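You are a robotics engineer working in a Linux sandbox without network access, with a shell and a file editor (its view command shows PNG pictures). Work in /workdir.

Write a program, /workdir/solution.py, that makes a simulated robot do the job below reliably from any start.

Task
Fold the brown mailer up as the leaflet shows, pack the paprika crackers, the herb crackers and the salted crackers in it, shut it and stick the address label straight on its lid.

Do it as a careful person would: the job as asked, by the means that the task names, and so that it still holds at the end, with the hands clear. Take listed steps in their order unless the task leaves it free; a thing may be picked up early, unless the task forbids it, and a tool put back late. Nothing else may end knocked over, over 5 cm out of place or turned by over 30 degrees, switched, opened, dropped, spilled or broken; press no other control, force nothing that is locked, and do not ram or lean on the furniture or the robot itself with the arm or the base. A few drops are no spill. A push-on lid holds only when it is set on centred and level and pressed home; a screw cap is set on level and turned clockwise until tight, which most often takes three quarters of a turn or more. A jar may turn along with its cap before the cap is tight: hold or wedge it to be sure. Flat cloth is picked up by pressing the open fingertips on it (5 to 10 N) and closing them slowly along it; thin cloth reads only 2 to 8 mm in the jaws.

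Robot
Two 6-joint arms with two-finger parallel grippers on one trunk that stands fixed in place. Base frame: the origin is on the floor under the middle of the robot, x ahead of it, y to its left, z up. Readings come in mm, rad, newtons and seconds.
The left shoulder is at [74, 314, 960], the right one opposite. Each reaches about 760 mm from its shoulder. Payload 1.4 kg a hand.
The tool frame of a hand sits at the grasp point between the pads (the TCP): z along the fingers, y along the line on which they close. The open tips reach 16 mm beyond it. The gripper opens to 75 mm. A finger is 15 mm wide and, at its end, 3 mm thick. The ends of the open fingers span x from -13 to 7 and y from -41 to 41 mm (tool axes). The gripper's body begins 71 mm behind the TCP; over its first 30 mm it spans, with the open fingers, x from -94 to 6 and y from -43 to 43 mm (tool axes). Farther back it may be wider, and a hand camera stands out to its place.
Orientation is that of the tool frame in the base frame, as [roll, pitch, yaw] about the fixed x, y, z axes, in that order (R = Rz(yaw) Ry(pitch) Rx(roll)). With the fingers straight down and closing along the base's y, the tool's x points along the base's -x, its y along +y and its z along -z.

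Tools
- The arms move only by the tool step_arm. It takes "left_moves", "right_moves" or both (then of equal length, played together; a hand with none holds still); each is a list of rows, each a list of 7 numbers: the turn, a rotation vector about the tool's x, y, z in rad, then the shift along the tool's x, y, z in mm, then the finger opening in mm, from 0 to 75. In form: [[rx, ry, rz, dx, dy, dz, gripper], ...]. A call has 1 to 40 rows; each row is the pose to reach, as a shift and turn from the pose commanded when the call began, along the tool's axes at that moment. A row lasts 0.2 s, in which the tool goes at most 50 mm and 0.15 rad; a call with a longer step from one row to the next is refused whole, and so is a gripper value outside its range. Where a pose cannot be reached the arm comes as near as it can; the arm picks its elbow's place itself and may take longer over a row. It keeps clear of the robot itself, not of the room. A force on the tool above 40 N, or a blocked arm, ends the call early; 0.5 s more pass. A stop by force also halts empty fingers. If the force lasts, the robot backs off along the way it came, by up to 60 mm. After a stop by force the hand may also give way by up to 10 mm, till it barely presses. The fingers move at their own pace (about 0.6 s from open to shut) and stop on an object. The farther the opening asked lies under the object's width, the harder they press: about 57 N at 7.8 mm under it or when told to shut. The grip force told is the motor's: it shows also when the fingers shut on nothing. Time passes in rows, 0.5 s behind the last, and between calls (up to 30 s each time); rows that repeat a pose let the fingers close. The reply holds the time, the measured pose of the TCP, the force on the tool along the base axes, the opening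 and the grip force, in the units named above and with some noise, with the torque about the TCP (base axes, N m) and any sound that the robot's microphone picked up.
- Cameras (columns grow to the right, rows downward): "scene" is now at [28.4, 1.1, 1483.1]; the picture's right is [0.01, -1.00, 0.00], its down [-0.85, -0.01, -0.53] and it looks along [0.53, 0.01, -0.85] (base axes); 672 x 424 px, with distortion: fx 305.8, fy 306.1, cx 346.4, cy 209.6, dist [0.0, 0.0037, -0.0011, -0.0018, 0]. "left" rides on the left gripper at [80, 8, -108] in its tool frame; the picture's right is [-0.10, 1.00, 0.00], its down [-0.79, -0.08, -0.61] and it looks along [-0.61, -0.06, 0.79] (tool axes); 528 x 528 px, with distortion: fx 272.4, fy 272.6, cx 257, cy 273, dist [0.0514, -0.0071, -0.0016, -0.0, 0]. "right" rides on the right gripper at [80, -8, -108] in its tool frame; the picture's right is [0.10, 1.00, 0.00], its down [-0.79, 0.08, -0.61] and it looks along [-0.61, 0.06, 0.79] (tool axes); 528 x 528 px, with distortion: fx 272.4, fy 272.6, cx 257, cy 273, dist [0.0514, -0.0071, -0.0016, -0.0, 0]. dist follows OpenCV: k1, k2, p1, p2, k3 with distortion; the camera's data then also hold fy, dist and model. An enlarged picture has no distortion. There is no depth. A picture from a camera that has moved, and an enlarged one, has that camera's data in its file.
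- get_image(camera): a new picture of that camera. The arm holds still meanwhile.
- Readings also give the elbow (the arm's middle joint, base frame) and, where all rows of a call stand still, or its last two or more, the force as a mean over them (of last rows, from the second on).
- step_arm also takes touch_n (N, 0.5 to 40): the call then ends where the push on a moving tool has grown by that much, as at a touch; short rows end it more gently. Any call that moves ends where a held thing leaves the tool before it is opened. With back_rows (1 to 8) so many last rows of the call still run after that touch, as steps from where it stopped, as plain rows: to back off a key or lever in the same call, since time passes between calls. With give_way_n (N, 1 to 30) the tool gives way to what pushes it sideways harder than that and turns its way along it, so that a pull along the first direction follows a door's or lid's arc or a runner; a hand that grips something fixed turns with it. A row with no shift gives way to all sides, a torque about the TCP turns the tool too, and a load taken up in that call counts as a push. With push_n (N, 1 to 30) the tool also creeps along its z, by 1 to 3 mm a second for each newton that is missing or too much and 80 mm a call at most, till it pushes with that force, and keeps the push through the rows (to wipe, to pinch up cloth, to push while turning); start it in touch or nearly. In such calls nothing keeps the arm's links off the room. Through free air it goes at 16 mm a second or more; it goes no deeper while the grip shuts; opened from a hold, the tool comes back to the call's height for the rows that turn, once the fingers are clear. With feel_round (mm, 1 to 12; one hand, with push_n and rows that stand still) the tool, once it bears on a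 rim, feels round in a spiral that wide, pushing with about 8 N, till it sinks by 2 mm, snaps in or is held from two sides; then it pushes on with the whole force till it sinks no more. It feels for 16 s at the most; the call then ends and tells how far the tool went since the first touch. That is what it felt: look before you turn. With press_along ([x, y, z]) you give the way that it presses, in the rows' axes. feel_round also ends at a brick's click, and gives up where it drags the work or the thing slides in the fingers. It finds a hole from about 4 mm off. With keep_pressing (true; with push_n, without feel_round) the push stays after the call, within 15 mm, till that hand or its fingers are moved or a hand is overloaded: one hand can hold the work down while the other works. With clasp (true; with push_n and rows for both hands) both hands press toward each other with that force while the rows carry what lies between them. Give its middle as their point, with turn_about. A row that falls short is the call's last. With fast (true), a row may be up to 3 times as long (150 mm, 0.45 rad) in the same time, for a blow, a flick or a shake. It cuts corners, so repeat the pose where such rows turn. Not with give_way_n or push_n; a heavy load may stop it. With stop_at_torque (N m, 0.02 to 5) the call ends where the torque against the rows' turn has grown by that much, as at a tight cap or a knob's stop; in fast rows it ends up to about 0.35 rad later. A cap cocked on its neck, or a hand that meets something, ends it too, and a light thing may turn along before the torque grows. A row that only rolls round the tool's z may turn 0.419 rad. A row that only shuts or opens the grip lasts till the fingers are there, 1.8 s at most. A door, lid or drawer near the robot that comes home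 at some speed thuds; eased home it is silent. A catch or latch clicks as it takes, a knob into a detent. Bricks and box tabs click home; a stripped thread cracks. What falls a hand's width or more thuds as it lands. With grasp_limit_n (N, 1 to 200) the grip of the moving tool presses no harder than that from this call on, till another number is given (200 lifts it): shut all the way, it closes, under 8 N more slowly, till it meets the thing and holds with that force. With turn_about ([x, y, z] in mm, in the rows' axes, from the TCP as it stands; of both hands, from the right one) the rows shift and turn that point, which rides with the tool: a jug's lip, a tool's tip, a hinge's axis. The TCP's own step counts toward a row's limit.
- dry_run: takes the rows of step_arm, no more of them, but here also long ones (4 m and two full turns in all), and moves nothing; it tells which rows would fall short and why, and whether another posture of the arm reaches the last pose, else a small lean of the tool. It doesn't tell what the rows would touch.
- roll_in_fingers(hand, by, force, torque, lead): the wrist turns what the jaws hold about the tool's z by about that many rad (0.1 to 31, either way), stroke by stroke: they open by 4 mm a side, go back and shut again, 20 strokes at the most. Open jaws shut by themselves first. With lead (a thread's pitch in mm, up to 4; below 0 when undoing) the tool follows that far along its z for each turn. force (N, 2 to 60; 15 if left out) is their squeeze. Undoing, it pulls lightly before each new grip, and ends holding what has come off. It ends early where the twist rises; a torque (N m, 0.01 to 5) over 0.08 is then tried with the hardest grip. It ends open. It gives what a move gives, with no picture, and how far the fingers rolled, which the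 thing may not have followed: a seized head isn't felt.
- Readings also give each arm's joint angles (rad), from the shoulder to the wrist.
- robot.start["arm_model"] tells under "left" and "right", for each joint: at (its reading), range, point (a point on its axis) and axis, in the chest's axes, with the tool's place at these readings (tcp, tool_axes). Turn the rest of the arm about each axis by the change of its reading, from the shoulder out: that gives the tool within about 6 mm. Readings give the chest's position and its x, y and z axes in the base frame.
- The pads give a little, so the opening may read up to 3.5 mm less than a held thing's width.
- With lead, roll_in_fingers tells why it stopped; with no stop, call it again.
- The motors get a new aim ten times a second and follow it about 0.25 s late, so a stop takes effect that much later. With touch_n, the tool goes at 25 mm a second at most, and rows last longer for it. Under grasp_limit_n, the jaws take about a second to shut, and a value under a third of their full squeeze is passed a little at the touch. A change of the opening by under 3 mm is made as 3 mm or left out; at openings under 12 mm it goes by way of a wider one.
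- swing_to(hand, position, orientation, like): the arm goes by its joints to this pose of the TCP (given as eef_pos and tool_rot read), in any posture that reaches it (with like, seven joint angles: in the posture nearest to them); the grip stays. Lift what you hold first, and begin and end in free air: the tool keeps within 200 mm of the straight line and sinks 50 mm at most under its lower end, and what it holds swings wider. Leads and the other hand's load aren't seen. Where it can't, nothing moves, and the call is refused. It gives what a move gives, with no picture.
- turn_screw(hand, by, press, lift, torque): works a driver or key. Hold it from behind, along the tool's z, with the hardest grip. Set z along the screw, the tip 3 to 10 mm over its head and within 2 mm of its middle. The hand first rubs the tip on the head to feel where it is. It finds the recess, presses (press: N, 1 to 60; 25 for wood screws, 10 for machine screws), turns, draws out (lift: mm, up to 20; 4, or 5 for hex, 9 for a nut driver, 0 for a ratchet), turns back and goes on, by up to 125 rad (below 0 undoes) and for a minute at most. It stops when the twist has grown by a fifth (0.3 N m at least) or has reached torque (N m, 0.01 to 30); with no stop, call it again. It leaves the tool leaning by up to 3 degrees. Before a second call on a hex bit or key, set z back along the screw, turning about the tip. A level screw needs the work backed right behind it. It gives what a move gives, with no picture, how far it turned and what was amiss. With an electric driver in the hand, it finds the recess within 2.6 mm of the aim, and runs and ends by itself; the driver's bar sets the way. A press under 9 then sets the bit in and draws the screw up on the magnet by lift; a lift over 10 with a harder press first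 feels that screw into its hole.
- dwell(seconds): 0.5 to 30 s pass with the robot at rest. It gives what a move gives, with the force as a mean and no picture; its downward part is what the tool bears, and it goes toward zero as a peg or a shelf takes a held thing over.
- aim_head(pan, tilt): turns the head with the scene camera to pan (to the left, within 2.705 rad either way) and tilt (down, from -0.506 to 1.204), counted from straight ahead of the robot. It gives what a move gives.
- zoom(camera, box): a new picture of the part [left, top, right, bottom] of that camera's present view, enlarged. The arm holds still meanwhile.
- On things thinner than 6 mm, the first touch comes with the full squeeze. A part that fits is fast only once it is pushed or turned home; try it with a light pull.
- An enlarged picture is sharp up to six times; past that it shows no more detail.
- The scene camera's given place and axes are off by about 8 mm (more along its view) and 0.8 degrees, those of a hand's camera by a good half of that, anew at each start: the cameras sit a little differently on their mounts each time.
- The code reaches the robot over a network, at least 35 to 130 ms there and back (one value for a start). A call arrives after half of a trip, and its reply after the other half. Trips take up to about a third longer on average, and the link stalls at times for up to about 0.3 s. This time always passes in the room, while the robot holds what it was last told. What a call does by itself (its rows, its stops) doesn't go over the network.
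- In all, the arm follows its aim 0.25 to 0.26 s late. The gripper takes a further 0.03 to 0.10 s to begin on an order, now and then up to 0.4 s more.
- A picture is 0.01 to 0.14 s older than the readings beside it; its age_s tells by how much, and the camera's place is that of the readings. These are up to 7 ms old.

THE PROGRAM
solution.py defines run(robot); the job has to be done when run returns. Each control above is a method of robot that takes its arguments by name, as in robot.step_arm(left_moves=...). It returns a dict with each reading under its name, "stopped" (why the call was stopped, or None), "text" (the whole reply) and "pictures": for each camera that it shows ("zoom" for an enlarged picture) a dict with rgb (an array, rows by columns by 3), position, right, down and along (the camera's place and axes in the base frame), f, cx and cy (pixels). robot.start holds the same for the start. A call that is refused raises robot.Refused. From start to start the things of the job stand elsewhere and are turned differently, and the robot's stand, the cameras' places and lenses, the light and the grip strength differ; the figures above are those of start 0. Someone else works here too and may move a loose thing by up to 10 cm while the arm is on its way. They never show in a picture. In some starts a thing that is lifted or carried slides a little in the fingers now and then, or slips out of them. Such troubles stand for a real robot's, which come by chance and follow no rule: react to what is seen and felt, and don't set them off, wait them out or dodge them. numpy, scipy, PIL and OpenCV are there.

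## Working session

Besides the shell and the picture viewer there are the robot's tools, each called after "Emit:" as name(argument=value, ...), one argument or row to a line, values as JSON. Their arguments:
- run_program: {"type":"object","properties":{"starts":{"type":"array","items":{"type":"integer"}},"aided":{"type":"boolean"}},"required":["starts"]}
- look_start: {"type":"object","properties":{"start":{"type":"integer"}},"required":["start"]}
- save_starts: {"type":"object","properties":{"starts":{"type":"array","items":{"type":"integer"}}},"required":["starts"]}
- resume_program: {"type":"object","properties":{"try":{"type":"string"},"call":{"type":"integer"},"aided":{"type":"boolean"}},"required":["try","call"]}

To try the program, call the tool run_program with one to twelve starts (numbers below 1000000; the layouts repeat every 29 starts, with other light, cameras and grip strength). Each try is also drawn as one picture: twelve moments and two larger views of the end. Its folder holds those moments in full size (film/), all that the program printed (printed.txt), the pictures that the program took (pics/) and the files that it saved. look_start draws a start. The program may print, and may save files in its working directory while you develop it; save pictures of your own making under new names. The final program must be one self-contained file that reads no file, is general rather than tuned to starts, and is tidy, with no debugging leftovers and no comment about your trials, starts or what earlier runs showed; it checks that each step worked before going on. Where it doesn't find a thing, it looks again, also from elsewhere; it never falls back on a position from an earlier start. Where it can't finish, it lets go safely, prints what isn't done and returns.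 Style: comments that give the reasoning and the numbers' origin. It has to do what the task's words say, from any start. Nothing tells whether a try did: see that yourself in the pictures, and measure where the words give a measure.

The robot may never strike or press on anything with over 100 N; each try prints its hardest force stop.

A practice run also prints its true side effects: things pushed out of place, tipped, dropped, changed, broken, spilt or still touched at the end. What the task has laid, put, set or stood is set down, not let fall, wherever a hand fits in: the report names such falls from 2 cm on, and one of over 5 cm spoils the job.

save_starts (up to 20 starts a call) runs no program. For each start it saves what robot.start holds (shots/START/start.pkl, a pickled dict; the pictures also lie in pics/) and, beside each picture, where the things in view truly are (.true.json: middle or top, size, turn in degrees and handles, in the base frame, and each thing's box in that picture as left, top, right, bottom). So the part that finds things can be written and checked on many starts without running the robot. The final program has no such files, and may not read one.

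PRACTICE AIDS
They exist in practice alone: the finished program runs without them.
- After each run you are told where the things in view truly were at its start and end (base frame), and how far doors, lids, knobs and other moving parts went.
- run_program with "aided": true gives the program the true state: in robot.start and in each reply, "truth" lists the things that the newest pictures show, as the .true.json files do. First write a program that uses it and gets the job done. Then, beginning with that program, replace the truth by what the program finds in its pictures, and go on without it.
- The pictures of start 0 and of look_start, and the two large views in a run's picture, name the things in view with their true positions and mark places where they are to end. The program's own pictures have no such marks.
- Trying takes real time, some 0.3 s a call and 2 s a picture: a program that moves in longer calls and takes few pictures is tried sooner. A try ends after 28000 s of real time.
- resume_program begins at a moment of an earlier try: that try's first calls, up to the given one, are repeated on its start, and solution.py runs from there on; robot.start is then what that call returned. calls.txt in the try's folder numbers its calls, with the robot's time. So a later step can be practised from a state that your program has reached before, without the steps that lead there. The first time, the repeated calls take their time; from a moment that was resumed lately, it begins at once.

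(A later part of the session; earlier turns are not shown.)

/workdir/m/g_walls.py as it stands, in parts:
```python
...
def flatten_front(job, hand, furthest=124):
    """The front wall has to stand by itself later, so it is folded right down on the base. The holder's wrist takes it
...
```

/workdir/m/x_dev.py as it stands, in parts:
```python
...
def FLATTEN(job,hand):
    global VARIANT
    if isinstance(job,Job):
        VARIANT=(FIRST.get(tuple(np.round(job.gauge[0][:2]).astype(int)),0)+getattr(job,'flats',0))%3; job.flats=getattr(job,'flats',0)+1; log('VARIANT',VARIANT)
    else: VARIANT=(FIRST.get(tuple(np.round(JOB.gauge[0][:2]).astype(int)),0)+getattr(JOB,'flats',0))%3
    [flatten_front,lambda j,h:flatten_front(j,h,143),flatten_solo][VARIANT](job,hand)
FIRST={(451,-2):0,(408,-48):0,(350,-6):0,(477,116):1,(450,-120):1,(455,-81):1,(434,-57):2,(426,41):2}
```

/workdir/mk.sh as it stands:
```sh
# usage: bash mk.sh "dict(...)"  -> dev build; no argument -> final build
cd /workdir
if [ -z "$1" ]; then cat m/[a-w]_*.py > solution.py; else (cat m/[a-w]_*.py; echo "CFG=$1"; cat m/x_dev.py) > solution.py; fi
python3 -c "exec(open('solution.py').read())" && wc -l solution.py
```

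```bash
cd /workdir; cat m/c_motion.py m/f_plan.py
```

```text
# ------------------------------------------------------------------ moving

# A waypoint: fingertip point, tool axes, opening, and the force (N) and moment (N m) that
# the hand is to put on the card, all in the mailer's frame. None keeps what was before.
At = namedtuple('At', 'P R opening load')
# One row of a move: the joints to command, the true joints they lead to, the opening,
# on which side of its friction each joint sits (-1 to 1), and the load.
Row = namedtuple('Row', 'command q opening drag load')

# Friction stops each joint this far short of its command, and the motors act as springs
# (N m per rad); both come from comparing commands with readings.
FRICTION = np.radians([0.12, 0.71, 0.45, 0.33, 0.41, 0.28])
BACKLASH = np.radians([0.11, 0.03, 0, 0, 0, 0.03])  # by this the true joint trails its reading as well
STIFFNESS = np.array([80.0, 80, 80, 10, 10, 10])
NO_LOAD = np.zeros(6)


def at(P=None, R=None, opening=None, force=(0, 0, 0), moment=(0, 0, 0)):
    return At(None if P is None else np.asarray(P, float), R, opening, np.r_[force, moment].astype(float))


def loaded(way, force=(0, 0, 0), moment=(0, 0, 0)):
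    return at(*way[:3], force, moment)


def opened(way, opening):
    return way._replace(opening=opening)


def filled(way, last):
    return At(*(old if new is None else new for old, new in zip(last, way)))


def turned(way, R, about):
    return way._replace(P=about + R @ (way.P - about), R=R @ way.R)


def shifted(way, by):
    return way._replace(P=way.P + by)


def drawn_back(way, by, opening=None):
    return at(way.P - by * way.R[:, 2], way.R, way.opening if opening is None else opening)


def pressing(P, newtons):
    """Bear down on P in small steps; a sudden load would trip the force stop."""
    return [at(P, force=-f * Z) for f in np.linspace(0, newtons, int(newtons / 2.5) + 2)]


def read_joints(side, P, R):
    return inverse(side, np.asarray(P) + TIP * R[:, 2], R)[0]


def park_joints(side):
    """High, and out of the scene camera's view of the table."""
    return np.radians([8 * side, -5, 0, 58, 12 * side, 0])


def tcp_poses(side, q):
    P, R, _, _ = forward(side, q)
    return P - TIP * R[..., 2], R


def joint_steps(side, q0, q1):
    """Joint angles from q0 to q1 in as few rows as step_arm's limits (50 mm, 0.15 rad) allow."""
    count = 1
    while True:
        q = np.linspace(q0, q1, count + 1)
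        P, R = tcp_poses(side, q)
        over = max(norm(np.diff(P, axis=0)).max() / 48, norm(log_rot(transposed(R[:-1]) @ R[1:])).max() / 0.145,
                   np.abs(q[1] - q[0]).max() / 0.25)
        if over <= 1:
            return q[1:]
        count = max(count + 1, int(count * over))


class Arm:
    def __init__(self, side):
        self.side = side
        self.offset, self.sag, self.shift, self.tilt = np.zeros(6), np.zeros(6), np.zeros(3), np.eye(3)  # calibrated
        self.row = None  # the last row played
        self.burden = 0.0  # radius of what the hand carries
        self.lost = False  # a stop has reset the robot's command, so it is known only roughly

    def error(self, q):
        """True joint angles less those read."""
        return self.offset + self.sag * weight_torque(self.side, q)

    def to_room(self, points):
        """The arm's foot sits a little off its stated place."""
        return (points - shoulder(self.side)) @ self.tilt.T + shoulder(self.side) + self.shift

    def pose(self, q):
        P, R, _, _ = forward(self.side, q)
        return self.to_room(P), self.tilt @ R

    def balls(self, q, opening):
        return self.to_room(arm_balls(self.side, q, opening))

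    def solve(self, P, R):
        foot = shoulder(self.side)
        return inverse(self.side, (P - self.shift - foot) @ self.tilt + foot, self.tilt.T @ R)

    def rest_at(self, command, opening):
        self.row = Row(command, command + self.error(command), opening, np.zeros(6), NO_LOAD)

    def rows_to(self, last, q, opening, drag, load=NO_LOAD, wrench=NO_LOAD):
        """Rows that end truly at q; the command leads by friction and by the wrench's deflection."""
        P, _, points, axes = forward(self.side, q)
        torque = np.cross(axes, P - points) @ wrench[:3] / 1000 + axes @ wrench[3:]
        lead = (FRICTION + BACKLASH) * drag + torque / STIFFNESS - self.error(q)
        command = np.clip(q + lead, LOWEST + 0.005, HIGHEST - 0.005)
        return [Row(c, q, opening, drag, load) for c in joint_steps(self.side, last.command, command)]

    def joints_for(self, P, R):
        """Inverse kinematics that, at a joint's limit, keeps the point and gives up a little of the turn."""
        q, room = self.solve(P, R)
        if room < 0.07:
            def miss(joints):
                there, axes = self.pose(joints)
                return np.r_[there - P, 30 * log_rot(axes @ R.T)]
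            low, high = LOWEST + [0, 0, 0.5, 0, 0, 0] + 0.06, HIGHEST - 0.06
            fit = least_squares(miss, np.clip(q, low + 1e-3, high - 1e-3), bounds=(low, high), max_nfev=15)
            if norm(fit.fun[:3]) > 4 or norm(fit.fun[3:]) > 30 * np.radians(14):
                raise Trouble('a pose is out of reach')
            q = fit.x
        return q


class Hands:
    """Both arms, moved in the frame of the mailer, and the room that they have to keep clear of."""

    def __init__(self, robot):
        self.robot, self.reply = robot, robot.start
        self.arms = {hand: Arm(side) for hand, side in SIDE.items()}
        for hand, arm in self.arms.items():
            arm.rest_at(self.reading(hand), self.width(hand))
        self.table_z, self.edge_x = TABLE_Z, 0.0
        self.things = {}  # obstacles, as blocks
        self.angles = dict.fromkeys(list(PANELS)[1:], 0.0)
        self.place = np.zeros(3)  # x, y and turn of the mailer
        self.pitch = 0.0  # by this the mailer is tipped up about its back crease
        self.holds = dict.fromkeys(SIDE)  # the panel that each hand grips
        self.heard = ''
        self.margin = 0.0  # extra distance to keep from the trunk

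    @property
    def origin(self):
        return np.array([*self.place[:2], self.table_z])

    @property
    def axes(self):
        return rot(Z, self.place[2])

    @property
    def edge_line(self):
        """A point of the table's edge and its direction, in the mailer's frame."""
        return self.axes[0] * (self.edge_x - self.place[0]), self.axes[1]

    def card(self):
        return (card_points(self.angles) - WALL_X * X) @ rot(Y, self.pitch).T + WALL_X * X

    def reading(self, hand):
        R = Rotation.from_euler('xyz', self.reply[hand + '_tool_rot']).as_matrix()
        return read_joints(SIDE[hand], self.reply[hand + '_eef_pos'], R)

    def width(self, hand):
        return self.reply[hand + '_grip_width']

    def aim(self, hand):
        """The waypoint that the hand was last sent to, without its load."""
        arm = self.arms[hand]
        return self.waypoint(hand, arm.row.q, arm.row.opening)

    def waypoint(self, hand, q, opening):
        P, R = self.arms[hand].pose(q)
        return at(self.axes.T @ (P - self.origin), self.axes.T @ R, opening)

    def joints_for(self, hand, way):
        return self.arms[hand].joints_for(self.origin + self.axes @ way.P, self.axes @ way.R)

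    def rows_along(self, hand, ways, step, turn):
        arm = self.arms[hand]
        rows, last = [arm.row], self.aim(hand)._replace(load=arm.row.load)
        for way in ways:
            way = filled(way, last)
            twist = log_rot(last.R.T @ way.R)
            count = int(np.ceil(max(1, norm(way.P - last.P) / step, norm(twist) / turn,
                                    norm(way.load[:3] - last.load[:3]) / 5)))
            for k in np.arange(1, count + 1) / count:
                q = self.joints_for(hand, at(last.P + k * (way.P - last.P), last.R @ exp_rot(k * twist)))
                drag = np.clip(rows[-1].drag + (q - rows[-1].q) / np.radians(0.08), -1, 1)
                load = last.load + k * (way.load - last.load)
                rows += arm.rows_to(rows[-1], q, way.opening, drag, load, (load.reshape(2, 3) @ self.axes.T).ravel())
            last = way
        return rows[1:]

    def go(self, ways, step=35, turn=0.11, **options):
        """Straight lines through each hand's waypoints, at most `step` mm and `turn` rad a row."""
        self.play({hand: self.rows_along(hand, way, step, turn) for hand, way in ways.items()}, **options)

    def play(self, rows, **options):
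        count = max(len(r) for r in rows.values())
        rows = {hand: r + r[-1:] * (count - len(r)) for hand, r in rows.items()}
        for start in range(0, count, 40):
            part = {hand: r[start:start + 40] for hand, r in rows.items()}
            for _ in range(4):
                part = self.send(part, options)
                if not part:
                    break
            else:
                raise Trouble('the move keeps being stopped')

    def send(self, rows, options):
        """One call of step_arm; returns the rows still to play if a harmless stop cut it short."""
        moves = {}
        for hand, part in rows.items():
            P, R = tcp_poses(SIDE[hand], np.array([row.command for row in [self.arms[hand].row] + part]))
            moves[hand + '_moves'] = np.c_[log_rot(R[0].T @ R[1:]), (P[1:] - P[0]) @ R[0],
                                           np.clip([row.opening for row in part], 0, 75)].tolist()
        began = self.reply['time']
        try:
            self.reply = self.robot.step_arm(**moves, **options)
        except self.robot.Refused as refusal:
            raise Trouble(f'a move was refused: {refusal}')
        self.heard += ' '.join(line for line in self.reply['text'].split('\n') if line.startswith('heard'))
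        stop = self.reply['stopped']
        if not stop and any('out of reach' in key for key in self.reply):
            self.margin += 8  # the robot guards its trunk more widely than was thought
            stop = 'a pose is out of reach'
        if not stop:
            for hand, part in rows.items():
                self.arms[hand].row = part[-1]
            return None
        # Any stop resets both hands' commands to where they are. Find the row it came in.
        miss = sum(norm(np.array([row.q for row in part]) - self.true_joints(hand)) for hand, part in rows.items())
        done = int(np.argmin(miss[:max(1, int((self.reply['time'] - began) / 0.2))]))
        for hand, arm in self.arms.items():
            was = rows[hand][done] if hand in rows else arm.row
            arm.rest_at(self.reading(hand), was.opening)
            arm.lost = True
            rows[hand] = rows[hand][done:] if hand in rows else [was] * (len(miss) - done)
        # Card that slides between open fingers is taken for a lost load; that is harmless.
        if 'left the tool' not in stop or any(self.arms[hand].burden for hand in rows):
            raise Trouble(f'the arm was stopped: {stop}')
        for hand, arm in self.arms.items():
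            lead_in = joint_steps(arm.side, arm.row.command, rows[hand][0].command)
            rows[hand] = [rows[hand][0]._replace(command=c) for c in lead_in] + rows[hand][1:]
        count = min(40, max(len(r) for r in rows.values()))
        return {hand: (r + r[-1:] * count)[:count] for hand, r in rows.items()}

    def carry(self, hand, place, way=None):
        """Slide the mailer to a new place, by the hand that holds it at this waypoint."""
        way, steps = way or self.aim(hand), np.linspace(self.place - place, 0, 4)[1:]
        self.place = np.array(place)
        self.go({hand: [shifted(turned(way, rot(Z, turn), 0), [x, y, 0] @ self.axes) for x, y, turn in steps]}, 15, 0.05)

    def true_joints(self, hand):
        q = self.reading(hand)
        return q + self.arms[hand].error(q)

    def swing(self, hand, command):
        """An absolute move; after it the robot's command is known exactly again."""
        arm = self.arms[hand]
        P, R = tcp_poses(arm.side, command)
        self.reply = self.robot.swing_to(hand=hand, position=P.tolist(), like=robot_joints(arm.side, command),
                                         orientation=Rotation.from_matrix(R).as_euler('xyz').tolist())
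        arm.rest_at(command, arm.row.opening)
        arm.lost = False

    def room_gap(self, balls, table=True):
        """Least distance from arm balls to trunk, things and table (which the fingertips may touch)."""
        gaps = [block_gap(balls, TRUNK) - self.margin] + [block_gap(balls, block) for block in self.things.values()]
        if table:
            top = Block(np.array([self.edge_x + 400, 0, self.table_z - 40]), np.eye(3), np.array([400, 900, 43]))
            gaps.append(np.where(NEAR_TIP, 99, block_gap(balls, top)))
        return (np.min(gaps, 0) - RADII).min(-1)

    def clearance(self, hand, q, opening, card):
        """Least distance from an arm in postures q to the room, the other arm and points of the card."""
        arm, second = self.arms[hand], self.arms[other(hand)]
        balls, card = arm.balls(q, opening), card @ self.axes.T + self.origin
        forearm = (norm(balls[..., -9:, None, :] - card[::5]).min(-1) - RADII[-9:]).min(-1)
        P, R = arm.pose(q)
        gaps = [self.room_gap(balls), arms_gap(balls, second.balls(second.row.q, second.row.opening)),
                hand_gap(P, R, opening, card), forearm]
        if arm.burden:
            gaps.append(norm(P[..., None, :] - card).min(-1) - arm.burden)
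        return np.min(gaps, 0)

    def find_way(self, hand, goal, opening):
        """Postures that lead to the goal: straight if that is clear, else over a few nearby ones."""
        side, start, card = SIDE[hand], self.arms[hand].row.q, self.card()
        along = np.linspace(0, 1, 14)[:, None]
        direct = self.clearance(hand, start + along * (goal - start), opening, card)
        if direct[1:-1].min() >= min(25, direct[0], direct[-1]) and direct[3:-3].min() > 15:
            return [goal]
        nodes = [start, goal, park_joints(side)]
        for q in (start, goal):
            P, R, _, _ = forward(side, q)
            near = [50 * Z, -60 * R[:, 2], 120 * Z - 30 * R[:, 2], 60 * Z + 70 * side * Y, 90 * Z - 70 * X,
                    200 * Z - 60 * X]
            joints, room = inverse(side, P + np.array(near), R)
            nodes += list(joints[room > 0.07])
        nodes = np.array(nodes)
        cost = np.zeros((len(nodes), len(nodes)))
        for i, j in zip(*np.triu_indices(len(nodes), 1)):
            q = nodes[i] + along * (nodes[j] - nodes[i])
            gap = self.clearance(hand, q, opening, card[::2])
            length = norm(np.diff(forward(side, q)[0], axis=0)).sum() + 60 * np.abs(nodes[j] - nodes[i]).max()
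            cost[i, j] = 20 + length * (1 + np.mean(np.maximum(0, 25 - gap) ** 2) / 15 + 50 * (gap[1:-1].min() < 3))
        onward = dijkstra(cost, directed=False, indices=1, return_predecessors=True)[1]
        way = [onward[0]]
        while way[-1] != 1:
            way.append(onward[way[-1]])
        return nodes[way]

    def transit_rows(self, hand, way):
        arm = self.arms[hand]
        goal = park_joints(arm.side) if way is None else self.joints_for(hand, way)
        opening = arm.row.opening if way is None or way.opening is None else way.opening
        rows = [arm.row]
        postures = self.find_way(hand, goal, max(opening, arm.row.opening))
        for k, q in enumerate(postures):
            rows += arm.rows_to(rows[-1], q, opening if k >= len(postures) - 2 else arm.row.opening,
                                np.sign(q - rows[-1].q))
        return rows[1:]

    def move(self, hand, way=None):
        """Bring a hand through free air to a waypoint, or with none to its parking place."""
        arm = self.arms[hand]
        self.play({hand: self.transit_rows(hand, way)})
        if arm.lost:
            try:
                self.swing(hand, arm.row.command)
            except self.robot.Refused:
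                pass  # the next transit tries again

    def park(self):
        for hand, arm in self.arms.items():
            if arm.lost or np.abs(arm.row.q - park_joints(arm.side)).max() > 0.1:
                self.move(hand)


def arms_gap(one, two):
    """Distance between two arms, less 10 mm for the corners that their balls leave out."""
    gaps = norm(one[..., FEW, None, :] - two[..., None, FEW, :]) - RADII[FEW, None] - RADII[FEW]
    return gaps.min((-1, -2)) - 10


# ------------------------------------------------------------------ planning

class Rehearsal:
    """Stands in for the job while some work is run through: it moves nothing and notes the poses."""

    def __init__(self, job):
        self.angles, self.holds, self.rolled = dict(job.angles), dict(job.holds), set(job.rolled)
        self.aims = {hand: job.aim(hand) for hand in SIDE if job.holds[hand]}
        self.moments, self.lids = [dict(self.aims)], [lid_block(self.angles)]
        self.edge_line = -OVERHANG_AT * X, Y

    def aim(self, hand):
        return loaded(self.aims[hand])

    def move(self, hand, way=None):
        self.aims.pop(hand, None)
        if way:
            self.go({hand: [way]})

    def go(self, ways, *pace, **options):
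        for k in range(max(len(way) for way in ways.values())):
            for hand, way in ways.items():
                self.aims[hand] = filled(way[min(k, len(way) - 1)], self.aims.get(hand, at(opening=40)))
            noted = self.moments[-1]
            if any(hand not in noted or norm(way.P - noted[hand].P) + 60 * norm(way.R - noted[hand].R).max() > 12
                   for hand, way in self.aims.items()):
                self.moments.append(dict(self.aims))
                self.lids.append(lid_block(self.angles))

    def release(self):
        self.aims, self.holds = {}, dict.fromkeys(SIDE)

    park = release

    def sense(self, *anything):
        """There is nothing to see, feel or hear in a rehearsal, and all goes well."""
        return True

    look = expect_grip = expect_at = hears_click = sense


def lid_block(angles):
    """The lid with its flaps as an obstacle, in the mailer's frame."""
    R, t = folded(angles)['lid']
    return Block(R @ [195, 0, 0] + t, R, np.array([80, 130, 2]))


def shortfall(value, wanted):
    return np.maximum(0, wanted - value) ** 2


def best_place(job, work, places=None):
    """The place for the mailer at which work(job) has the most reach and room, and what is still lacking there."""
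    rehearsal = Rehearsal(job)
    work(rehearsal)
    if places is not None:
        return cheapest(job, rehearsal, places)

    def on_table(where):
        return where[where[:, 0] - WALL_X * cos(where[:, 2]) - SIDE_Y * np.abs(sin(where[:, 2])) > job.edge_x]
    places = grid(np.arange(300, 481, 20), job.place[1] + np.arange(-120, 121, 20), np.arange(-50, 51, 10))
    rough = cheapest(job, rehearsal, on_table(places))[0]
    return cheapest(job, rehearsal, on_table(np.vstack([rough + grid((-10, 0, 10), (-10, 0, 10), (-5, 0, 5)), job.place])))


def cheapest(job, rehearsal, places):
    def in_room(points, where):
        return np.c_[where[:, :2], np.full(len(where), job.table_z)][:, None] + points @ transposed(rot(Z, where[:, 2]))

    # The card has to stay 15 mm from other things, also on its way.
    cost = 0.05 * norm(places[:, :2] - job.place[:2]) + 0.2 * np.abs(places[:, 2] - job.place[2])
    for share, angles in ((0.35, job.angles), (0.7, job.angles), (1, job.angles), (1, rehearsal.angles)):
        card = in_room(card_points(angles, ['base'])[::4], job.place + share * (places - job.place))
        gap = np.min([block_gap(card, block).min(1) for block in job.things.values()], 0)
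        cost += 2 * shortfall(gap, 15 * share) + 1000 * (gap < 0)
    # Joints should stay 0.3 rad from their limits.
    moments, joints = rehearsal.moments, {}
    used = {hand: np.array([hand in moment for moment in moments]) for hand in SIDE}
    ways = {hand: [moment[hand] for moment in moments if hand in moment] for hand in SIDE if used[hand].any()}
    kept = np.argsort(cost)[:600]
    places, cost = places[kept], cost[kept]
    for hand, way in ways.items():
        joints[hand], room = job.arms[hand].solve(in_room(np.array([w.P for w in way]), places),
                                                  rot(Z, places[:, 2])[:, None] @ np.array([w.R for w in way]))
        cost += 3000 * shortfall(room.min(1), 0.3) + 3000 * shortfall(room.min(1), 0.1)
    # The arms' clearance is dear to compute, so the places are taken in the order of their cost so far.
    best = None, np.inf
    for batch in np.array_split(np.argsort(cost), len(cost) // 25 + 1):
        if cost[batch[0]] >= best[1]:
            break
        balls = {hand: job.arms[hand].balls(joints[hand][batch], [w.opening for w in way]) for hand, way in ways.items()}
        total = cost[batch] + sum(0.5 * shortfall(job.room_gap(b, table=False).min(1), 22) for b in balls.values())
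        for hand in ways:  # the wrist may brush the standing lid, but not push it over
            lids = [lid for lid, moment in zip(rehearsal.lids, moments) if hand in moment]
            wrist = (balls[hand][..., -9:, :] - in_room(np.zeros((1, 3)), places[batch])[:, None]) \
                @ rot(Z, places[batch, 2])[:, None]
            gaps = block_gap(wrist, Block(np.array([lid.centre for lid in lids])[:, None],
                                          np.array([lid.axes for lid in lids]), lids[0].half)) - RADII[-9:]
            total += 0.04 * shortfall(gaps.min((1, 2)), 0)
        both = used['left'] & used['right']
        if both.any():
            total += 0.3 * shortfall(arms_gap(*(balls[hand][:, both[used[hand]]] for hand in SIDE)).min(1), 15)
        best = min(best, (places[batch[total.argmin()]], total.min()), key=lambda pair: pair[1])
    return best


def route(job, hand, stations):
    """Waypoints through (fingertip point, card points) stations that keep the hand clear and turn it little."""
    leans = leaning(*(grid(range(40, 181, 20), (25, 40, 52), range(-180, 180, 20)) * [SIDE[hand], 1, 1]).T)
    turn = np.degrees(np.arccos(np.clip((leans.reshape(-1, 9) @ leans.reshape(-1, 9).T - 1) / 2, -1, 1)))
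    total, came_from = np.zeros(len(leans)), []
    for P, card in stations:
        q, room = job.arms[hand].solve(job.origin + job.axes @ P, job.axes @ leans)
        gap = np.full(len(leans), -50.0)
        gap[room > 0.12] = job.clearance(hand, q[room > 0.12], 0, card[norm(card - P) < 150])
        onward = total[:, None] + turn ** 2 / 100 + turn / 10
        came_from.append(onward.argmin(0))
        total = onward.min(0) + shortfall(gap, 12)
    chosen = [total.argmin()]
    for before in came_from[:0:-1]:
        chosen.insert(0, before[chosen[0]])
    return [at(P, leans[k], 0) for (P, _), k in zip(stations, chosen)]
```

```bash
cd /workdir; cat m/h_sides.py m/i_pack.py
```

```text
# ------------------------------------------------------------------ ears and side walls

def push_ear(job, hand, ear):
    """A fingertip sweeps the ear to 155 degrees, from where it springs back to about 78."""
    s, x = SIDE[hand], 74.5 if 'back' in ear else -74.5
    flat = ['base', ear] + [f'{h} {part}' for h in SIDE for part in ('outer', 'top', 'inner')
                            if job.angles[h + ' outer'] < 10]

    def station(angle, behind=5, aside=(0, 0, 0)):
        angles = {**job.angles, ear: angle}
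        R, t = folded(angles)[ear]
        P = np.maximum(R @ [x, s * 133, -behind] + t, [-np.inf, -np.inf, 15]) + aside
        return P, np.vstack([card_points(angles, flat), (COVER[ear] + 10 * Z) @ R.T + t])
    ways = route(job, hand, [station(0, 26, (0, s * 40, 40)), station(0, 24)]
                 + [station(angle) for angle in (0, 25, 50, 75, 100, 120, 140, 155, 130, 100)]
                 + [station(85, 18), station(85, 18, (0, s * 30, 30))])
    job.move(hand, ways[0])
    job.go({hand: ways[1:10]}, 12)
    job.go({hand: ways[10:]}, 20)
    job.angles[ear] = 76


def fold_ears(job, hand):
    def typical_poses(job):
        for x, y, z, toward, tilt, spin in ((80, 173, 60, 80, 40, 10), (75, 133, 20, 80, 45, 10), (35, 70, 25, 135, 55, 25),
                                            (-70, 133, 20, 120, 55, -80), (-30, 65, 20, 85, 55, -90)):
            job.move(hand, at([x, s * y, z], leaning(s * toward, tilt, s * spin), 0))
    s, ears = SIDE[hand], (hand + ' back ear', hand + ' front ear')
    hold_front(job, other(hand))
    bring(job, typical_poses)
    bear(job, other(hand))
    for ear in ears:
        job.look(*ears)
        if job.angles[ear] < EAR_IN:
            push_ear(job, hand, ear)
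    job.move(hand)
    job.look(*ears)


def flap_point(s, angle, behind=3):
    """Just outside a side flap that stands at this angle, 102 mm from its crease."""
    return np.array([0, s * (SIDE_Y + 102 * cos(angle) + behind * sin(angle)),
                     CARD / 2 + 102 * sin(angle) - behind * cos(angle)])


def lift_flap(job, hand):
    """The holder rolls the mailer so that a fingertip gets under the side flap, which then creases it."""
    s, holder = SIDE[hand], other(hand)
    job.look()
    level, R = job.aim(holder), rot(X, -s * 48) @ rot(Y, -15) @ DOWN
    job.move(hand, at([0, s * 250, 80], R, 0))
    job.go({holder: [turned(level, rot(X, s * 11), -s * 110 * Y)]})
    job.go({hand: [at([0, s * y, z]) for y, z in ((242, 45), (232, 9), (198, 9))]}, 15)
    job.go({hand: [at(flap_point(s, angle, 5)) for angle in (15, 25, 35)],
            holder: [level, at(force=-3 * Z), at(force=-6 * Z)]}, 20)
    job.go({hand: [at(flap_point(s, angle, 5)) for angle in (45, 60, 75, 90, 98)]}, 15)
    job.go({hand: [at(flap_point(s, angle, 5)) for angle in (85, 70, 55, 42)] + [at([0, s * 220, 85])]}, 25)
    job.angles[hand + ' outer'] = 42


def raise_flap(job, hand):
    hold_front(job, other(hand))
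    bring_and(job, lambda job: lift_flap(job, hand))
    job.move(hand)
    job.look(hand + ' outer')


def straddle(s, P, tilt, opening, force=(0, 0, 0), lean=30):
    """Jaws across a side wall, the inner fingertip at P."""
    R = rot(X, -s * tilt) @ rot(Y, -lean) @ DOWN
    return at(P + R[:, 1] * s * opening / 2 - 5 * X, R, opening, force)


def inner_point(s, angle, x=0):
    """On the inner wall, as it rolls over the top of the upright outer one."""
    return np.array([x, s * (96 - 45 * sin(angle) + 3 * cos(angle)), 60 + 45 * cos(angle) + 3 * sin(angle)])


def inward_and_down(s, angle):
    return -2.5 * np.array([0, s * cos(angle), sin(angle)])


def stand_flap_up(job, hand):
    """Push the flap upright; the jaws open on the way, for the outer finger will back the wall."""
    s = SIDE[hand]

    def push(angle, tilt, opening):
        return straddle(s, flap_point(s, angle), tilt, opening, lean=15 + min(angle, 90) / 6)
    job.move(hand, shifted(push(18, 42, 0), [0, s * 28, 45]))
    job.go({hand: [shifted(push(18, 42, 0), [0, s * 24, 14]), push(18, 42, 0)]}, 20)
    job.go({hand: [push(*stage) for stage in ((34, 42, 0), (50, 40, 0), (62, 35, 14), (70, 35, 28), (78, 35, 42),
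                                              (86, 35, 56), (92, 35, 56))]}, 15)
    job.go({hand: [straddle(s, inner_point(s, angle), 35 - angle / 4, 56, inward_and_down(s, angle))
                   for angle in (15, 30, 45, 60, 75, 90, 100)]}, 10)


def curl_flap_up(job, hand):
    """A side that has sprung open again stays curled: the outer finger pushes it up, the inner one rides on top."""
    s = SIDE[hand]
    ways = [straddle(s, np.array([0, s * y, z]), tilt, 62, -newtons * Z) for y, z, tilt, newtons in (
        (122, 88, 46, 0), (100, 82, 44, 0), (80, 78, 36, 1), (62, 72, 26, 2), (51, 60, 13, 2.5))]
    job.move(hand, drawn_back(ways[0], 45))
    job.go({hand: ways}, 10)


def fold_inner_down(job, hand):
    """The inner finger takes the inner wall down while the outer one holds the outer wall against it."""
    s = SIDE[hand]
    job.go({hand: [straddle(s, np.array([0, s * y, z]), tilt, (outside - y) / cos(tilt), -2 * Z) for y, z, tilt, outside in (
        (54, 46, 8, 106), (59, 36, 5, 104), (65, 26, 2, 102), (69, 22, 0, 102), (73, 20, 0, 102), (77, 19, 0, 102))]}, 5)


def seat(job, hand):
    """Squeeze the double wall flat, then drag the inner wall down by friction till its tabs click into the base."""
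    s = SIDE[hand]

    def pinch(z, opening, newtons=0):
        return at([-5, s * 94, z], None, opening, -newtons * Z)
    for newtons in (16, 19, 19):  # from 20 N on the arm counts as blocked
        job.go({hand: [pinch(15, 0)] * 5 + [pinch(17, 7)] * 4})
        job.expect_grip(hand, 5, 14)
        job.go({hand: [pinch(13, 7, 12)] * 3 + [pinch(10, 7, newtons)] * 4}, 3)
        if job.hears_click():
            break
        job.go({hand: [pinch(14, 7)] * 2 + [pinch(20, 15)] * 2})
    else:
        raise Trouble(f'the tabs of the {hand} side do not click')
    job.go({hand: [pinch(14, 7)] * 2 + [pinch(14, 14)] * 2 + [pinch(14, 36)] * 2 + [pinch(85, 36)]})
    job.angles.update({hand + ' ' + part: 90 for part in ('outer', 'top', 'inner', 'front ear', 'back ear')},
                      front=88, back=88)
    job.rolled.add(hand)
    # The wall's top still slopes; pressing on it sends the tabs right home.
    top = np.array([-10, s * 93, 59])
    job.go({hand: [at(top + 21 * Z, rot(Y, -15) @ rot(Z, s * 45) @ DOWN, 0), at(top + 9 * Z)]})
    job.go({hand: pressing(top, 16) + [at(force=-16 * Z)]}, 3)
    job.go({hand: [at(top + 3 * Z)] * 2 + [at(top + 40 * Z)]}, 15)


def roll_over(job, hand):
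    curled = job.angles[hand + ' top'] + job.angles[hand + ' inner'] > 50
    (curl_flap_up if curled else stand_flap_up)(job, hand)
    job.hears_click()
    job.angles.update({hand + ' outer': 50, hand + ' top': 38, hand + ' inner': 63})  # as it springs open if let go
    fold_inner_down(job, hand)
    seat(job, hand)


def pull_lid_upright(job, hand):
    """Take the lid from its side; by it the hand holds the back wall up and the base down."""
    def grip(back, opening=0, force=(0, 0, 0)):
        R = wall_grip(hand, -1, 180 - max(back, 78), lean=50).R  # the hand cannot lean back further
        return at(wall_grip(hand, 1, back, 72, height=120).P, R, opening, force)
    job.move(hand, drawn_back(grip(job.angles['back'], 70), 90))
    job.go({hand: [grip(job.angles['back'], 70), grip(72, 36)] + [grip(78)] * 3}, 15)
    job.expect_grip(hand)
    job.holds[hand] = 'lid'
    job.go({hand: [grip(back, 0, (-0.6, 0, -newtons)) for back, newtons in ((84, 2), (90, 4), (95, 6), (95, 8))]}, 8)
    job.angles['back'] = 89


def take_side(job, hand):
    take(job, hand, at([-8, SIDE[hand] * 95, 28], rot(Y, -25) @ DOWN, 0), 'side', 40, 60, (6.5, 13))


def roll_side(job, hand):
    """The ears only stay in the fold while both walls stand upright. Once one side is rolled, it keeps them so;
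    before that the front wall stands by itself and the other hand holds the back wall."""
    helper = other(hand)

    def first(job):
        bear(job, hand)
        job.look('back')
        pull_lid_upright(job, helper)
        let_go(job, hand)
        job.angles['front'] = 90
        roll_over(job, hand)

    def second(job):
        bear(job, helper)
        job.look()
        roll_over(job, hand)
    if helper not in job.rolled:
        hold_front(job, hand)
        return bring_and(job, first)
    if job.holds[helper] != 'side':
        job.look()
        take_side(job, helper)
    if job.holds[hand]:
        let_go(job, hand, 40, 80)
        job.move(hand)
    bring_and(job, second)


# ------------------------------------------------------------------ packing

# The boxes lie side by side, clear of the walls where the lid's wings and tuck flap go in.
# The middle one goes first, since the fingers need a free side to open in.
SLOTS = (0, -49, 49)
PACKER = 'left'  # the tray stands on the left


def box_grip(P, R):
    """For a box with the middle of its underside at P: the hand leans back, away from the upright lid."""
    return at(P + R @ [5, 0, 7], R @ rot(Y, -35) @ DOWN, 62)


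def slot_grip(y):
    """At the sides the hand rolls inward a little, so that its outer finger clears the wall."""
    return opened(box_grip(np.array([4, y, CARD + 2.5 * abs(np.sign(y))]), rot(X, 7 * np.sign(y))), 0)


def set_in(job, y):
    grip = slot_grip(y)
    job.move(PACKER, shifted(grip, [-25, 0, 100]))
    job.expect_grip(PACKER, 37, 46)
    job.go({PACKER: [shifted(grip, [-20, 0, 70]), shifted(grip, 15 * Z)]}, 20)
    job.go({PACKER: [grip, at(force=-Z)]}, 5)
    job.go({PACKER: [at(opening=47)] * 3 + [at(grip.P + [-15, 0, 60]), at(grip.P + [-40, 0, 95])]}, 20)


def best_grip(job, box):
    """The better of the two ways round to grip a box (x, y, height of its underside, turn); None if neither does."""
    P, best = job.axes.T @ (box[:3] - job.origin), (None, 8)
    for turn in (0, 180):
        grip = box_grip(P, rot(Z, box[3] + turn - job.place[2]))
        q, room = job.arms[PACKER].solve(job.origin + (grip.P + [[0, 0, 0], [0, 0, 55]]) @ job.axes.T, job.axes @ grip.R)
        score = min(150 * room.min(), 25, hand_gap(grip.P, grip.R, 50, card_points(job.angles, ['base'])) + 8,
                    block_gap(job.arms[PACKER].balls(q[0], 62), TRUNK).min() - 35) - grip.R[0, 0]
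        best = max(best, (grip, score), key=lambda pair: pair[1])
    return best[0]


def pull_closer(job, box):
    """A box beyond the grip's reach is raked toward the robot; leaning forward, the arm reaches further."""
    R = rot(Z, (box[3] + 135) % 90 - 45 - job.place[2])
    depth = CRACKERS[0] if abs(cos(box[3])) > 0.7 else CRACKERS[1]
    P = job.axes.T @ (box[:3] - job.origin) + R @ [depth / 2 + 14, 0, 8]
    rake = at(P, R @ rot(Y, -42) @ DOWN, 32)
    job.move(PACKER, shifted(rake, [-15, 0, 45]))
    job.go({PACKER: [shifted(rake, 16 * Z), rake]}, 8)
    end = shifted(rake, -R[:, 0] * np.clip(box[0] - 535, 40, 130))
    job.go({PACKER: [end, shifted(end, [12, 0, 8]), shifted(end, [12, 0, 60])]}, 12)


def pack_one(job):
    """Pack the next box; one that is out of reach waits till those in front of it are gone."""
    if any(job.holds.values()) or not job.packed:
        if not any(job.holds.values()):
            take_side(job, PACKER)
        bring(job, lambda job: (job.release(), [set_in(job, y) for y in SLOTS], job.release(), hold_lid(job, CLOSER)))
        job.release()
    job.park()
    job.look()
    boxes = {name: job.find_box(name) for name in BOXES if name not in job.packed}
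    grips = {name: best_grip(job, box) for name, box in boxes.items()}
    name = next((name for name in grips if grips[name]), None)
    if name is None:
        return pull_closer(job, min(boxes.values(), key=lambda box: box[0]))
    box, grip = boxes[name], grips[name]
    for _ in range(3):
        job.move(PACKER, shifted(grip, 55 * Z))
        seen = job.find_box_below(name, box)
        grip = seen is not None and best_grip(job, seen)
        if not grip:
            raise Trouble(f'the {name} crackers are no longer where they were')
        box, moved = seen, norm(seen[:2] - box[:2])
        if moved < 15:
            break
    job.go({PACKER: [shifted(grip, 25 * Z), grip]}, 15)
    job.go({PACKER: [opened(grip, 0)] * 2}, grasp_limit_n=12)  # holds 25 g well and does not dent the box
    job.expect_grip(PACKER, 37, 46)
    job.go({PACKER: [at(grip.P + 60 * Z)]}, 20)
    job.arms[PACKER].burden = 45
    slot = next(y for y in SLOTS if y not in job.packed.values())
    set_in(job, slot)
    job.arms[PACKER].burden = 0
    job.packed[name] = slot
    job.park()
    job.check_packed()


# ------------------------------------------------------------------ the lid

HINGE = np.array([WALL_X, 0, CARD / 2 + LID_X - WALL_X])  # of the lid, once the back wall stands
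WING_GRIP = 62, 110, 64  # up, y and slant for lid_grip


def hold_lid(job, hand):
    job.look('lid')
    take(job, hand, lid_grip(hand, 'lid', job.angles, 60, 72, 65), 'lid', 36, 80)
    job.go({hand: [lid_grip(hand, 'lid', {}, 60, 72, 65)]})
    job.angles['lid'] = 0


def twist_flap(job, hand, flap, grip, furthest, force):
    """Grip a flap and turn it about its crease as far as the wrist goes."""
    def way(angle):
        return lid_grip(hand, flap, {flap: angle}, *grip)
    take(job, hand, way(job.angles[flap]), flap, 32, 55)
    job.go({hand: [loaded(way(angle), force) for angle in np.linspace(job.angles[flap], furthest, 7)[1:]]}, turn=0.13)
    job.go({hand: [way(furthest * share) for share in (0.85, 0.7, 0.56)]}, turn=0.13)
    let_go(job, hand, 24, 45)
    job.angles[flap] = furthest / 2


def lid_pinch(hand, y, opening=0, push=0, lid=0):
    """Jaws round the lid from its side, the rear finger close behind it. The closer grips high enough for its
    camera to pass over the feeder, the other hand low enough to stay clear of the folding tuck flap."""
    up, y, slant = (62, y + 6, 65) if hand == CLOSER else (50, y, 74)
    way = lid_grip(hand, 'lid', {'lid': lid}, up, y, slant, max(0, opening / 2 - 8.5))
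    return at(way.P, way.R, opening, -SIDE[hand] * push * Y)


def fold_wing(job, hand):
    """A wing has to rest beyond square to pass inside the side wall, so it is creased and then squeezed flat on the lid."""
    wing = hand + ' wing'
    if job.angles[wing] < 35:
        twist_flap(job, hand, wing, WING_GRIP, 93, -1.5 * Z)
        job.go({hand: [drawn_back(lid_grip(hand, wing, {wing: 25}, *WING_GRIP), 60, 30), lid_pinch(hand, 145, 36)]}, 20, 0.13)
    else:
        job.move(hand, lid_pinch(hand, 150, 36))
    job.look()
    job.go({hand: [lid_pinch(hand, 140, 36), lid_pinch(hand, 112, 36, 1), lid_pinch(hand, 85, 36, 3.5),
                   lid_pinch(hand, 60, 36, 3)]}, 12)
    job.go({hand: [lid_pinch(hand, 60, 18, 1)] * 2 + [lid_pinch(hand, 60)] * 3})
    job.expect_grip(hand, 5, 14)
    job.angles[wing], job.holds[hand] = 172, 'lid and wing'


def lid_axes(slope, tuck):
    """For a lid that slopes up toward the robot: its far crease, the lid's and the tuck flap's direction and outer normal."""
    along, out = np.array([-cos(slope), 0, sin(slope)]), np.array([sin(slope), 0, cos(slope)])
    return (HINGE + (TUCK_X - LID_X) * along, along, out,
            along * cos(tuck) - out * sin(tuck), along * sin(tuck) + out * cos(tuck))


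def across_lid(hand, tilt):
    """Jaws that close along x, tilted toward the robot; leaning aside makes room for the other hand."""
    return rot(Y, -tilt) @ rot(X, -SIDE[hand] * 15) @ rot(Z, -SIDE[hand] * 90) @ DOWN


def knee(hand, slope, tuck, on_lid, on_flap, force=(0, 0, 0)):
    """Astride the tuck flap's crease: one fingertip on the lid, one on the flap, so far from the crease."""
    crease, along, out, flap, flap_out = lid_axes(slope, tuck)
    rear, fore = crease - on_lid * along + CARD / 2 * out, crease + on_flap * flap + CARD / 2 * flap_out
    span = rear - fore
    tilt = max(6, np.degrees(np.arctan2(span[2], span[0])))
    return at(fore + norm(span) / 2 * rot(Y, -tilt) @ X + SIDE[hand] * 12 * Y, across_lid(hand, tilt), norm(span), force)


def fold_tuck(job, hand):
    """The holder lowers the lid; the other hand then bends the tuck flap well past square."""
    holder = other(hand)

    def held(way, newtons, pushed=at(Z)):
        force = -newtons * Z - pushed.load[:3] * [0.5, 0, 0.5]
        moment = np.cross(way.P - HINGE, force) + np.cross(pushed.P - HINGE, pushed.load[:3])
        return loaded(way, force, -(0.14 + moment[1] / 1000) * Y)  # 0.14 N m keeps the lid's own crease bent
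    job.go({holder: [held(lid_pinch(holder, 60, lid=lid), 6) for lid in np.linspace(5, 53, 6)]})
    job.angles['lid'] = 53
    job.look('lid', 'tuck')
    slope, tuck, grip = 90 - job.angles['lid'], job.angles['tuck'], job.aim(holder)
    job.move(hand, drawn_back(knee(hand, slope, tuck, 24, 38), 45))
    job.go({hand: [drawn_back(knee(hand, slope, tuck, 24, 38), 4)]}, 15)
    ways = []
    for angle, on_lid, on_flap, lid_push, flap_push in (
            (tuck, 24, 38, 1, 0), (tuck + 8, 24, 38, 1.5, 2), (55, 24, 38, 1.5, 3), (65, 24, 38, 1.5, 3.5), (75, 24, 38, 1.5, 3.5),
            (85, 26, 38, 1.5, 3), (95, 28, 37, 2, 2.5), (105, 30, 35, 2, 2), (120, 34, 34, 3, 2)):
        _, _, out, _, flap_out = lid_axes(slope, angle)
        ways.append(knee(hand, slope, max(angle, tuck), on_lid, on_flap, -lid_push * out - flap_push * flap_out))
    job.go({hand: ways, holder: [held(grip, 8, way) for way in ways]}, 6)
    job.go({hand: [drawn_back(ways[-1], 60, 60)], holder: [held(grip, 4)]}, 15)
    job.angles['tuck'] = 53
    job.move(hand)
    grip = lid_pinch(holder, 60, lid=20)
    job.go({holder: [lid_pinch(holder, 60, lid=38), grip]})
    job.go({holder: [opened(shifted(grip, -12 * X), 36)] * 3 + [drawn_back(shifted(grip, -12 * X), 90, 36)]}, 15)
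    job.holds[holder] = None
    job.angles.update({'lid': 25, holder + ' wing': 103})


def leave_lid(job, hand):
    job.go({hand: [lid_pinch(hand, 60, 24)] * 2 + [lid_pinch(hand, 90, 30), lid_pinch(hand, 150, 30)]}, 20)
    job.holds[hand], job.angles[hand + ' wing'] = None, 103


def fold_lid_flaps(job, closer):
    """The closer holds the lid at first; the hands then take turns, each holding while it squeezes its wing."""
    second = other(closer)
    bear(job, closer, 5)
    job.look('tuck', 'left wing', 'right wing')
    if job.angles['tuck'] < 28:
        twist_flap(job, second, 'tuck', (TUCK_X - LID_X + 30, 42, 42), 74, (0, 0, 0))
    fold_wing(job, second)
    bear(job, second, 6)
    let_go(job, closer, 30, 75)
    job.look(closer + ' wing')
    fold_wing(job, closer)
    leave_lid(job, closer)
    fold_tuck(job, closer)


def prepare_lid(job):
    job.release()
    job.go({PACKER: [at(opening=30)]}, grasp_limit_n=200)
    hold_lid(job, CLOSER)
    bring(job, lambda job: (fold_lid_flaps(job, CLOSER), close_lid(job, CLOSER)))
    fold_lid_flaps(job, CLOSER)
    job.park()
    job.look('lid', 'tuck', 'left wing', 'right wing')


def close_lid(job, hand):
    """Pushing the tuck flap toward the lid's hinge folds it without lowering the lid; so it gets behind the front wall."""
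    helper, s = other(hand), SIDE[hand]
    slope, tuck = 90 - job.angles['lid'], job.angles['tuck']

    def push(slope, tuck, on_lid, on_flap, ahead, down):
        return knee(hand, slope, tuck, on_lid, on_flap, (ahead, 0, -down))

    def backstop(gap, newtons=0):
        return at([WALL_X + 7.5 + gap, s * 12, 42], rot(Y, -8) @ rot(X, s * 48) @ rot(Z, s * 90) @ DOWN, 0, -newtons * X)

    def press(slope, tilt, on_lid, opening, newtons, gap=0):
        crease, along, out, _, _ = lid_axes(slope, 0)
        P = crease - on_lid * along + (CARD / 2 + gap) * out - opening / 2 * rot(Y, -tilt) @ X + s * 12 * Y
        return at(P, across_lid(hand, tilt), opening, -newtons * out)
    job.move(hand, drawn_back(push(slope, tuck, 24, 40, 0, 0), 40))
    job.go({hand: [drawn_back(push(slope, tuck, 24, 40, 0, 0), 4)]}, 20)
    job.go({hand: [push(slope, tuck, 24, 40, 0, 1), push(slope / 2 + 19, tuck + 8, 24, 40, 0, 2),
                   push(38, tuck + 12, 24, 40, 0, 2)]}, 8)
    job.angles.update(lid=54, tuck=tuck + 10)
    job.move(helper, backstop(25))
    job.go({helper: [backstop(2)]}, 10)
    stages = ((37, 80, 25, 39, 1, 2), (36, 92, 27, 38, 2.5, 2), (35, 102, 30, 37, 3.5, 1.5), (35, 110, 32, 36, 4.5, 1.5),
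              (29, 110, 32, 34, 4.5, 2), (24, 110, 32, 30, 4.5, 2), (19, 108, 30, 25, 4, 2.5))
    job.go({hand: [push(*stage) for stage in stages], helper: [backstop(0, stage[4]) for stage in stages]}, 5)
    job.go({hand: [push(19, 108, 30, 25, 0, 2.5), press(19, 25, 28, 55, 3), press(10, 22, 25, 75, 4), press(0, 22, 22, 75, 6),
                   press(0, 22, 22, 75, 9)], helper: [backstop(0)] * 2 + [backstop(15)]}, 6)
    job.go({hand: [press(0, 22, 22, 75, 0), press(0, 22, 22, 75, 0, 70)]}, 12)
    job.angles.update(lid=90, tuck=89)


def shut(job):
    job.release()
    close_lid(job, CLOSER)
    job.park()
    job.look('lid', 'tuck', 'left wing', 'right wing')


# ------------------------------------------------------------------ the label

CLOSER = LABELLER = 'right'  # the feeder stands on the right
LABEL_SPOT = np.array([2, -20, HINGE[2] + CARD / 2])  # as on the leaflet, beside the print on the lid
BITE = 25.0  # the fingertips grip this far in front of the label's middle, on the part that overhangs the feeder


def label_grip(middle, axes, tilt):
    return at(middle - BITE * axes[:, 0], axes @ rot(Y, tilt) @ frame(X, Z), 0)


def peel_label(job):
    hand, arm = LABELLER, job.arms[LABELLER]
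    for _ in range(3):
        place = job.find_label()
        middle = job.axes.T @ [*(place - job.place)[:2], FEEDER[2]]
        grips = [label_grip(middle, rot(Z, place[2] - job.place[2]), tilt) for tilt in (30, 40, 50, 60)]
        # A flat grip bends the label least, but near the shoulder only a steep one can be reached.
        grip = max(grips, key=lambda way: min(0.15, arm.solve(job.origin + job.axes @ drawn_back(way, 45).P,
                                                              job.axes @ way.R)[1]))
        job.move(hand, drawn_back(grip, 45, 44))
        if norm(job.find_label()[:2] - place[:2]) < 3:
            break
    job.go({hand: [opened(grip, 44)] + [grip] * 3}, 10)
    job.holds[hand] = 'label'
    job.go({hand: [shifted(grip, [-3, 0, 12]), shifted(grip, [-5, 0, 30])]}, 5)
    job.go({hand: [shifted(grip, [-5, 0, 90])]}, 15)


def stick_label(job):
    """The label's far end touches first; the other hand holds it down while the sticky jaws come away."""
    hand, helper = LABELLER, other(LABELLER)
    grip = label_grip(LABEL_SPOT, np.eye(3), 30)
    finger = at(LABEL_SPOT + [21, 14, 0], rot(X, -50) @ rot(Y, -5) @ rot(Z, -90) @ DOWN, 0)
    job.move(hand, shifted(grip, [5, 0, 75]))
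    job.go({hand: [shifted(grip, [8, 0, 36])]}, 8)
    job.go({hand: [shifted(grip, [4, 0, 20]), shifted(grip, [1, 0, 6])]}, 4)
    job.move(helper, shifted(finger, [0, 20, 50]))
    job.go({helper: [shifted(finger, 10 * Z)]}, 15)
    job.go({helper: pressing(finger.P, 9)}, 3)
    job.go({hand: [at(opening=8)] * 2 + [at(grip.P + [-10, 0, 8]), at(grip.P + [-35, 0, 12])]}, 4)
    job.holds[hand] = None
    job.go({hand: [at(grip.P + [-55, -20, 50])], helper: [finger, shifted(finger, 12 * Z)]}, 15)
    job.move(hand)


def press_label(job):
    hand, R = other(LABELLER), rot(X, -20) @ rot(Y, -10) @ DOWN
    job.move(hand, at(LABEL_SPOT + [32, 0, 25], R, 0))
    for x in (32, 16, 0, -16, -32):  # from the end that sticks already
        P = LABEL_SPOT + x * X
        job.go({hand: [at(P + 12 * Z), at(P + 4 * Z)] + pressing(P, 7) + [at(P), at(P + 12 * Z)]}, 12)


def put_label_on(job):
    if job.holds[LABELLER] != 'label':
        job.park()
        job.look()
        peel_label(job)
    job.arms[LABELLER].burden = 70
    stick_label(job)
    job.arms[LABELLER].burden = 0
    job.labelled = True
    press_label(job)
```

```bash
cd /workdir; python3 - <<'E'
s=open('m/x_dev.py').read()
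s=s.replace("+getattr(job,'flats',0))%3","+getattr(job,'flats',0))%2").replace("+getattr(JOB,'flats',0))%3","+getattr(JOB,'flats',0))%2")
s=s.replace("[flatten_front,lambda j,h:flatten_front(j,h,143),flatten_solo]","[flatten_front,flatten_solo]")
s=s.replace("FIRST={(451,-2):0,(408,-48):0,(350,-6):0,(477,116):1,(450,-120):1,(455,-81):1,(434,-57):2,(426,41):2}","FIRST={(451,-2):0,(408,-48):0,(350,-6):0,(477,116):1,(450,-120):0,(455,-81):1,(434,-57):1,(426,41):1}")
open('m/x_dev.py','w').write(s)
E
bash mk.sh "dict(truth=1,troubles=3,tries=3,wall=3000,cache=1)"
```

```text
2294 solution.py
```

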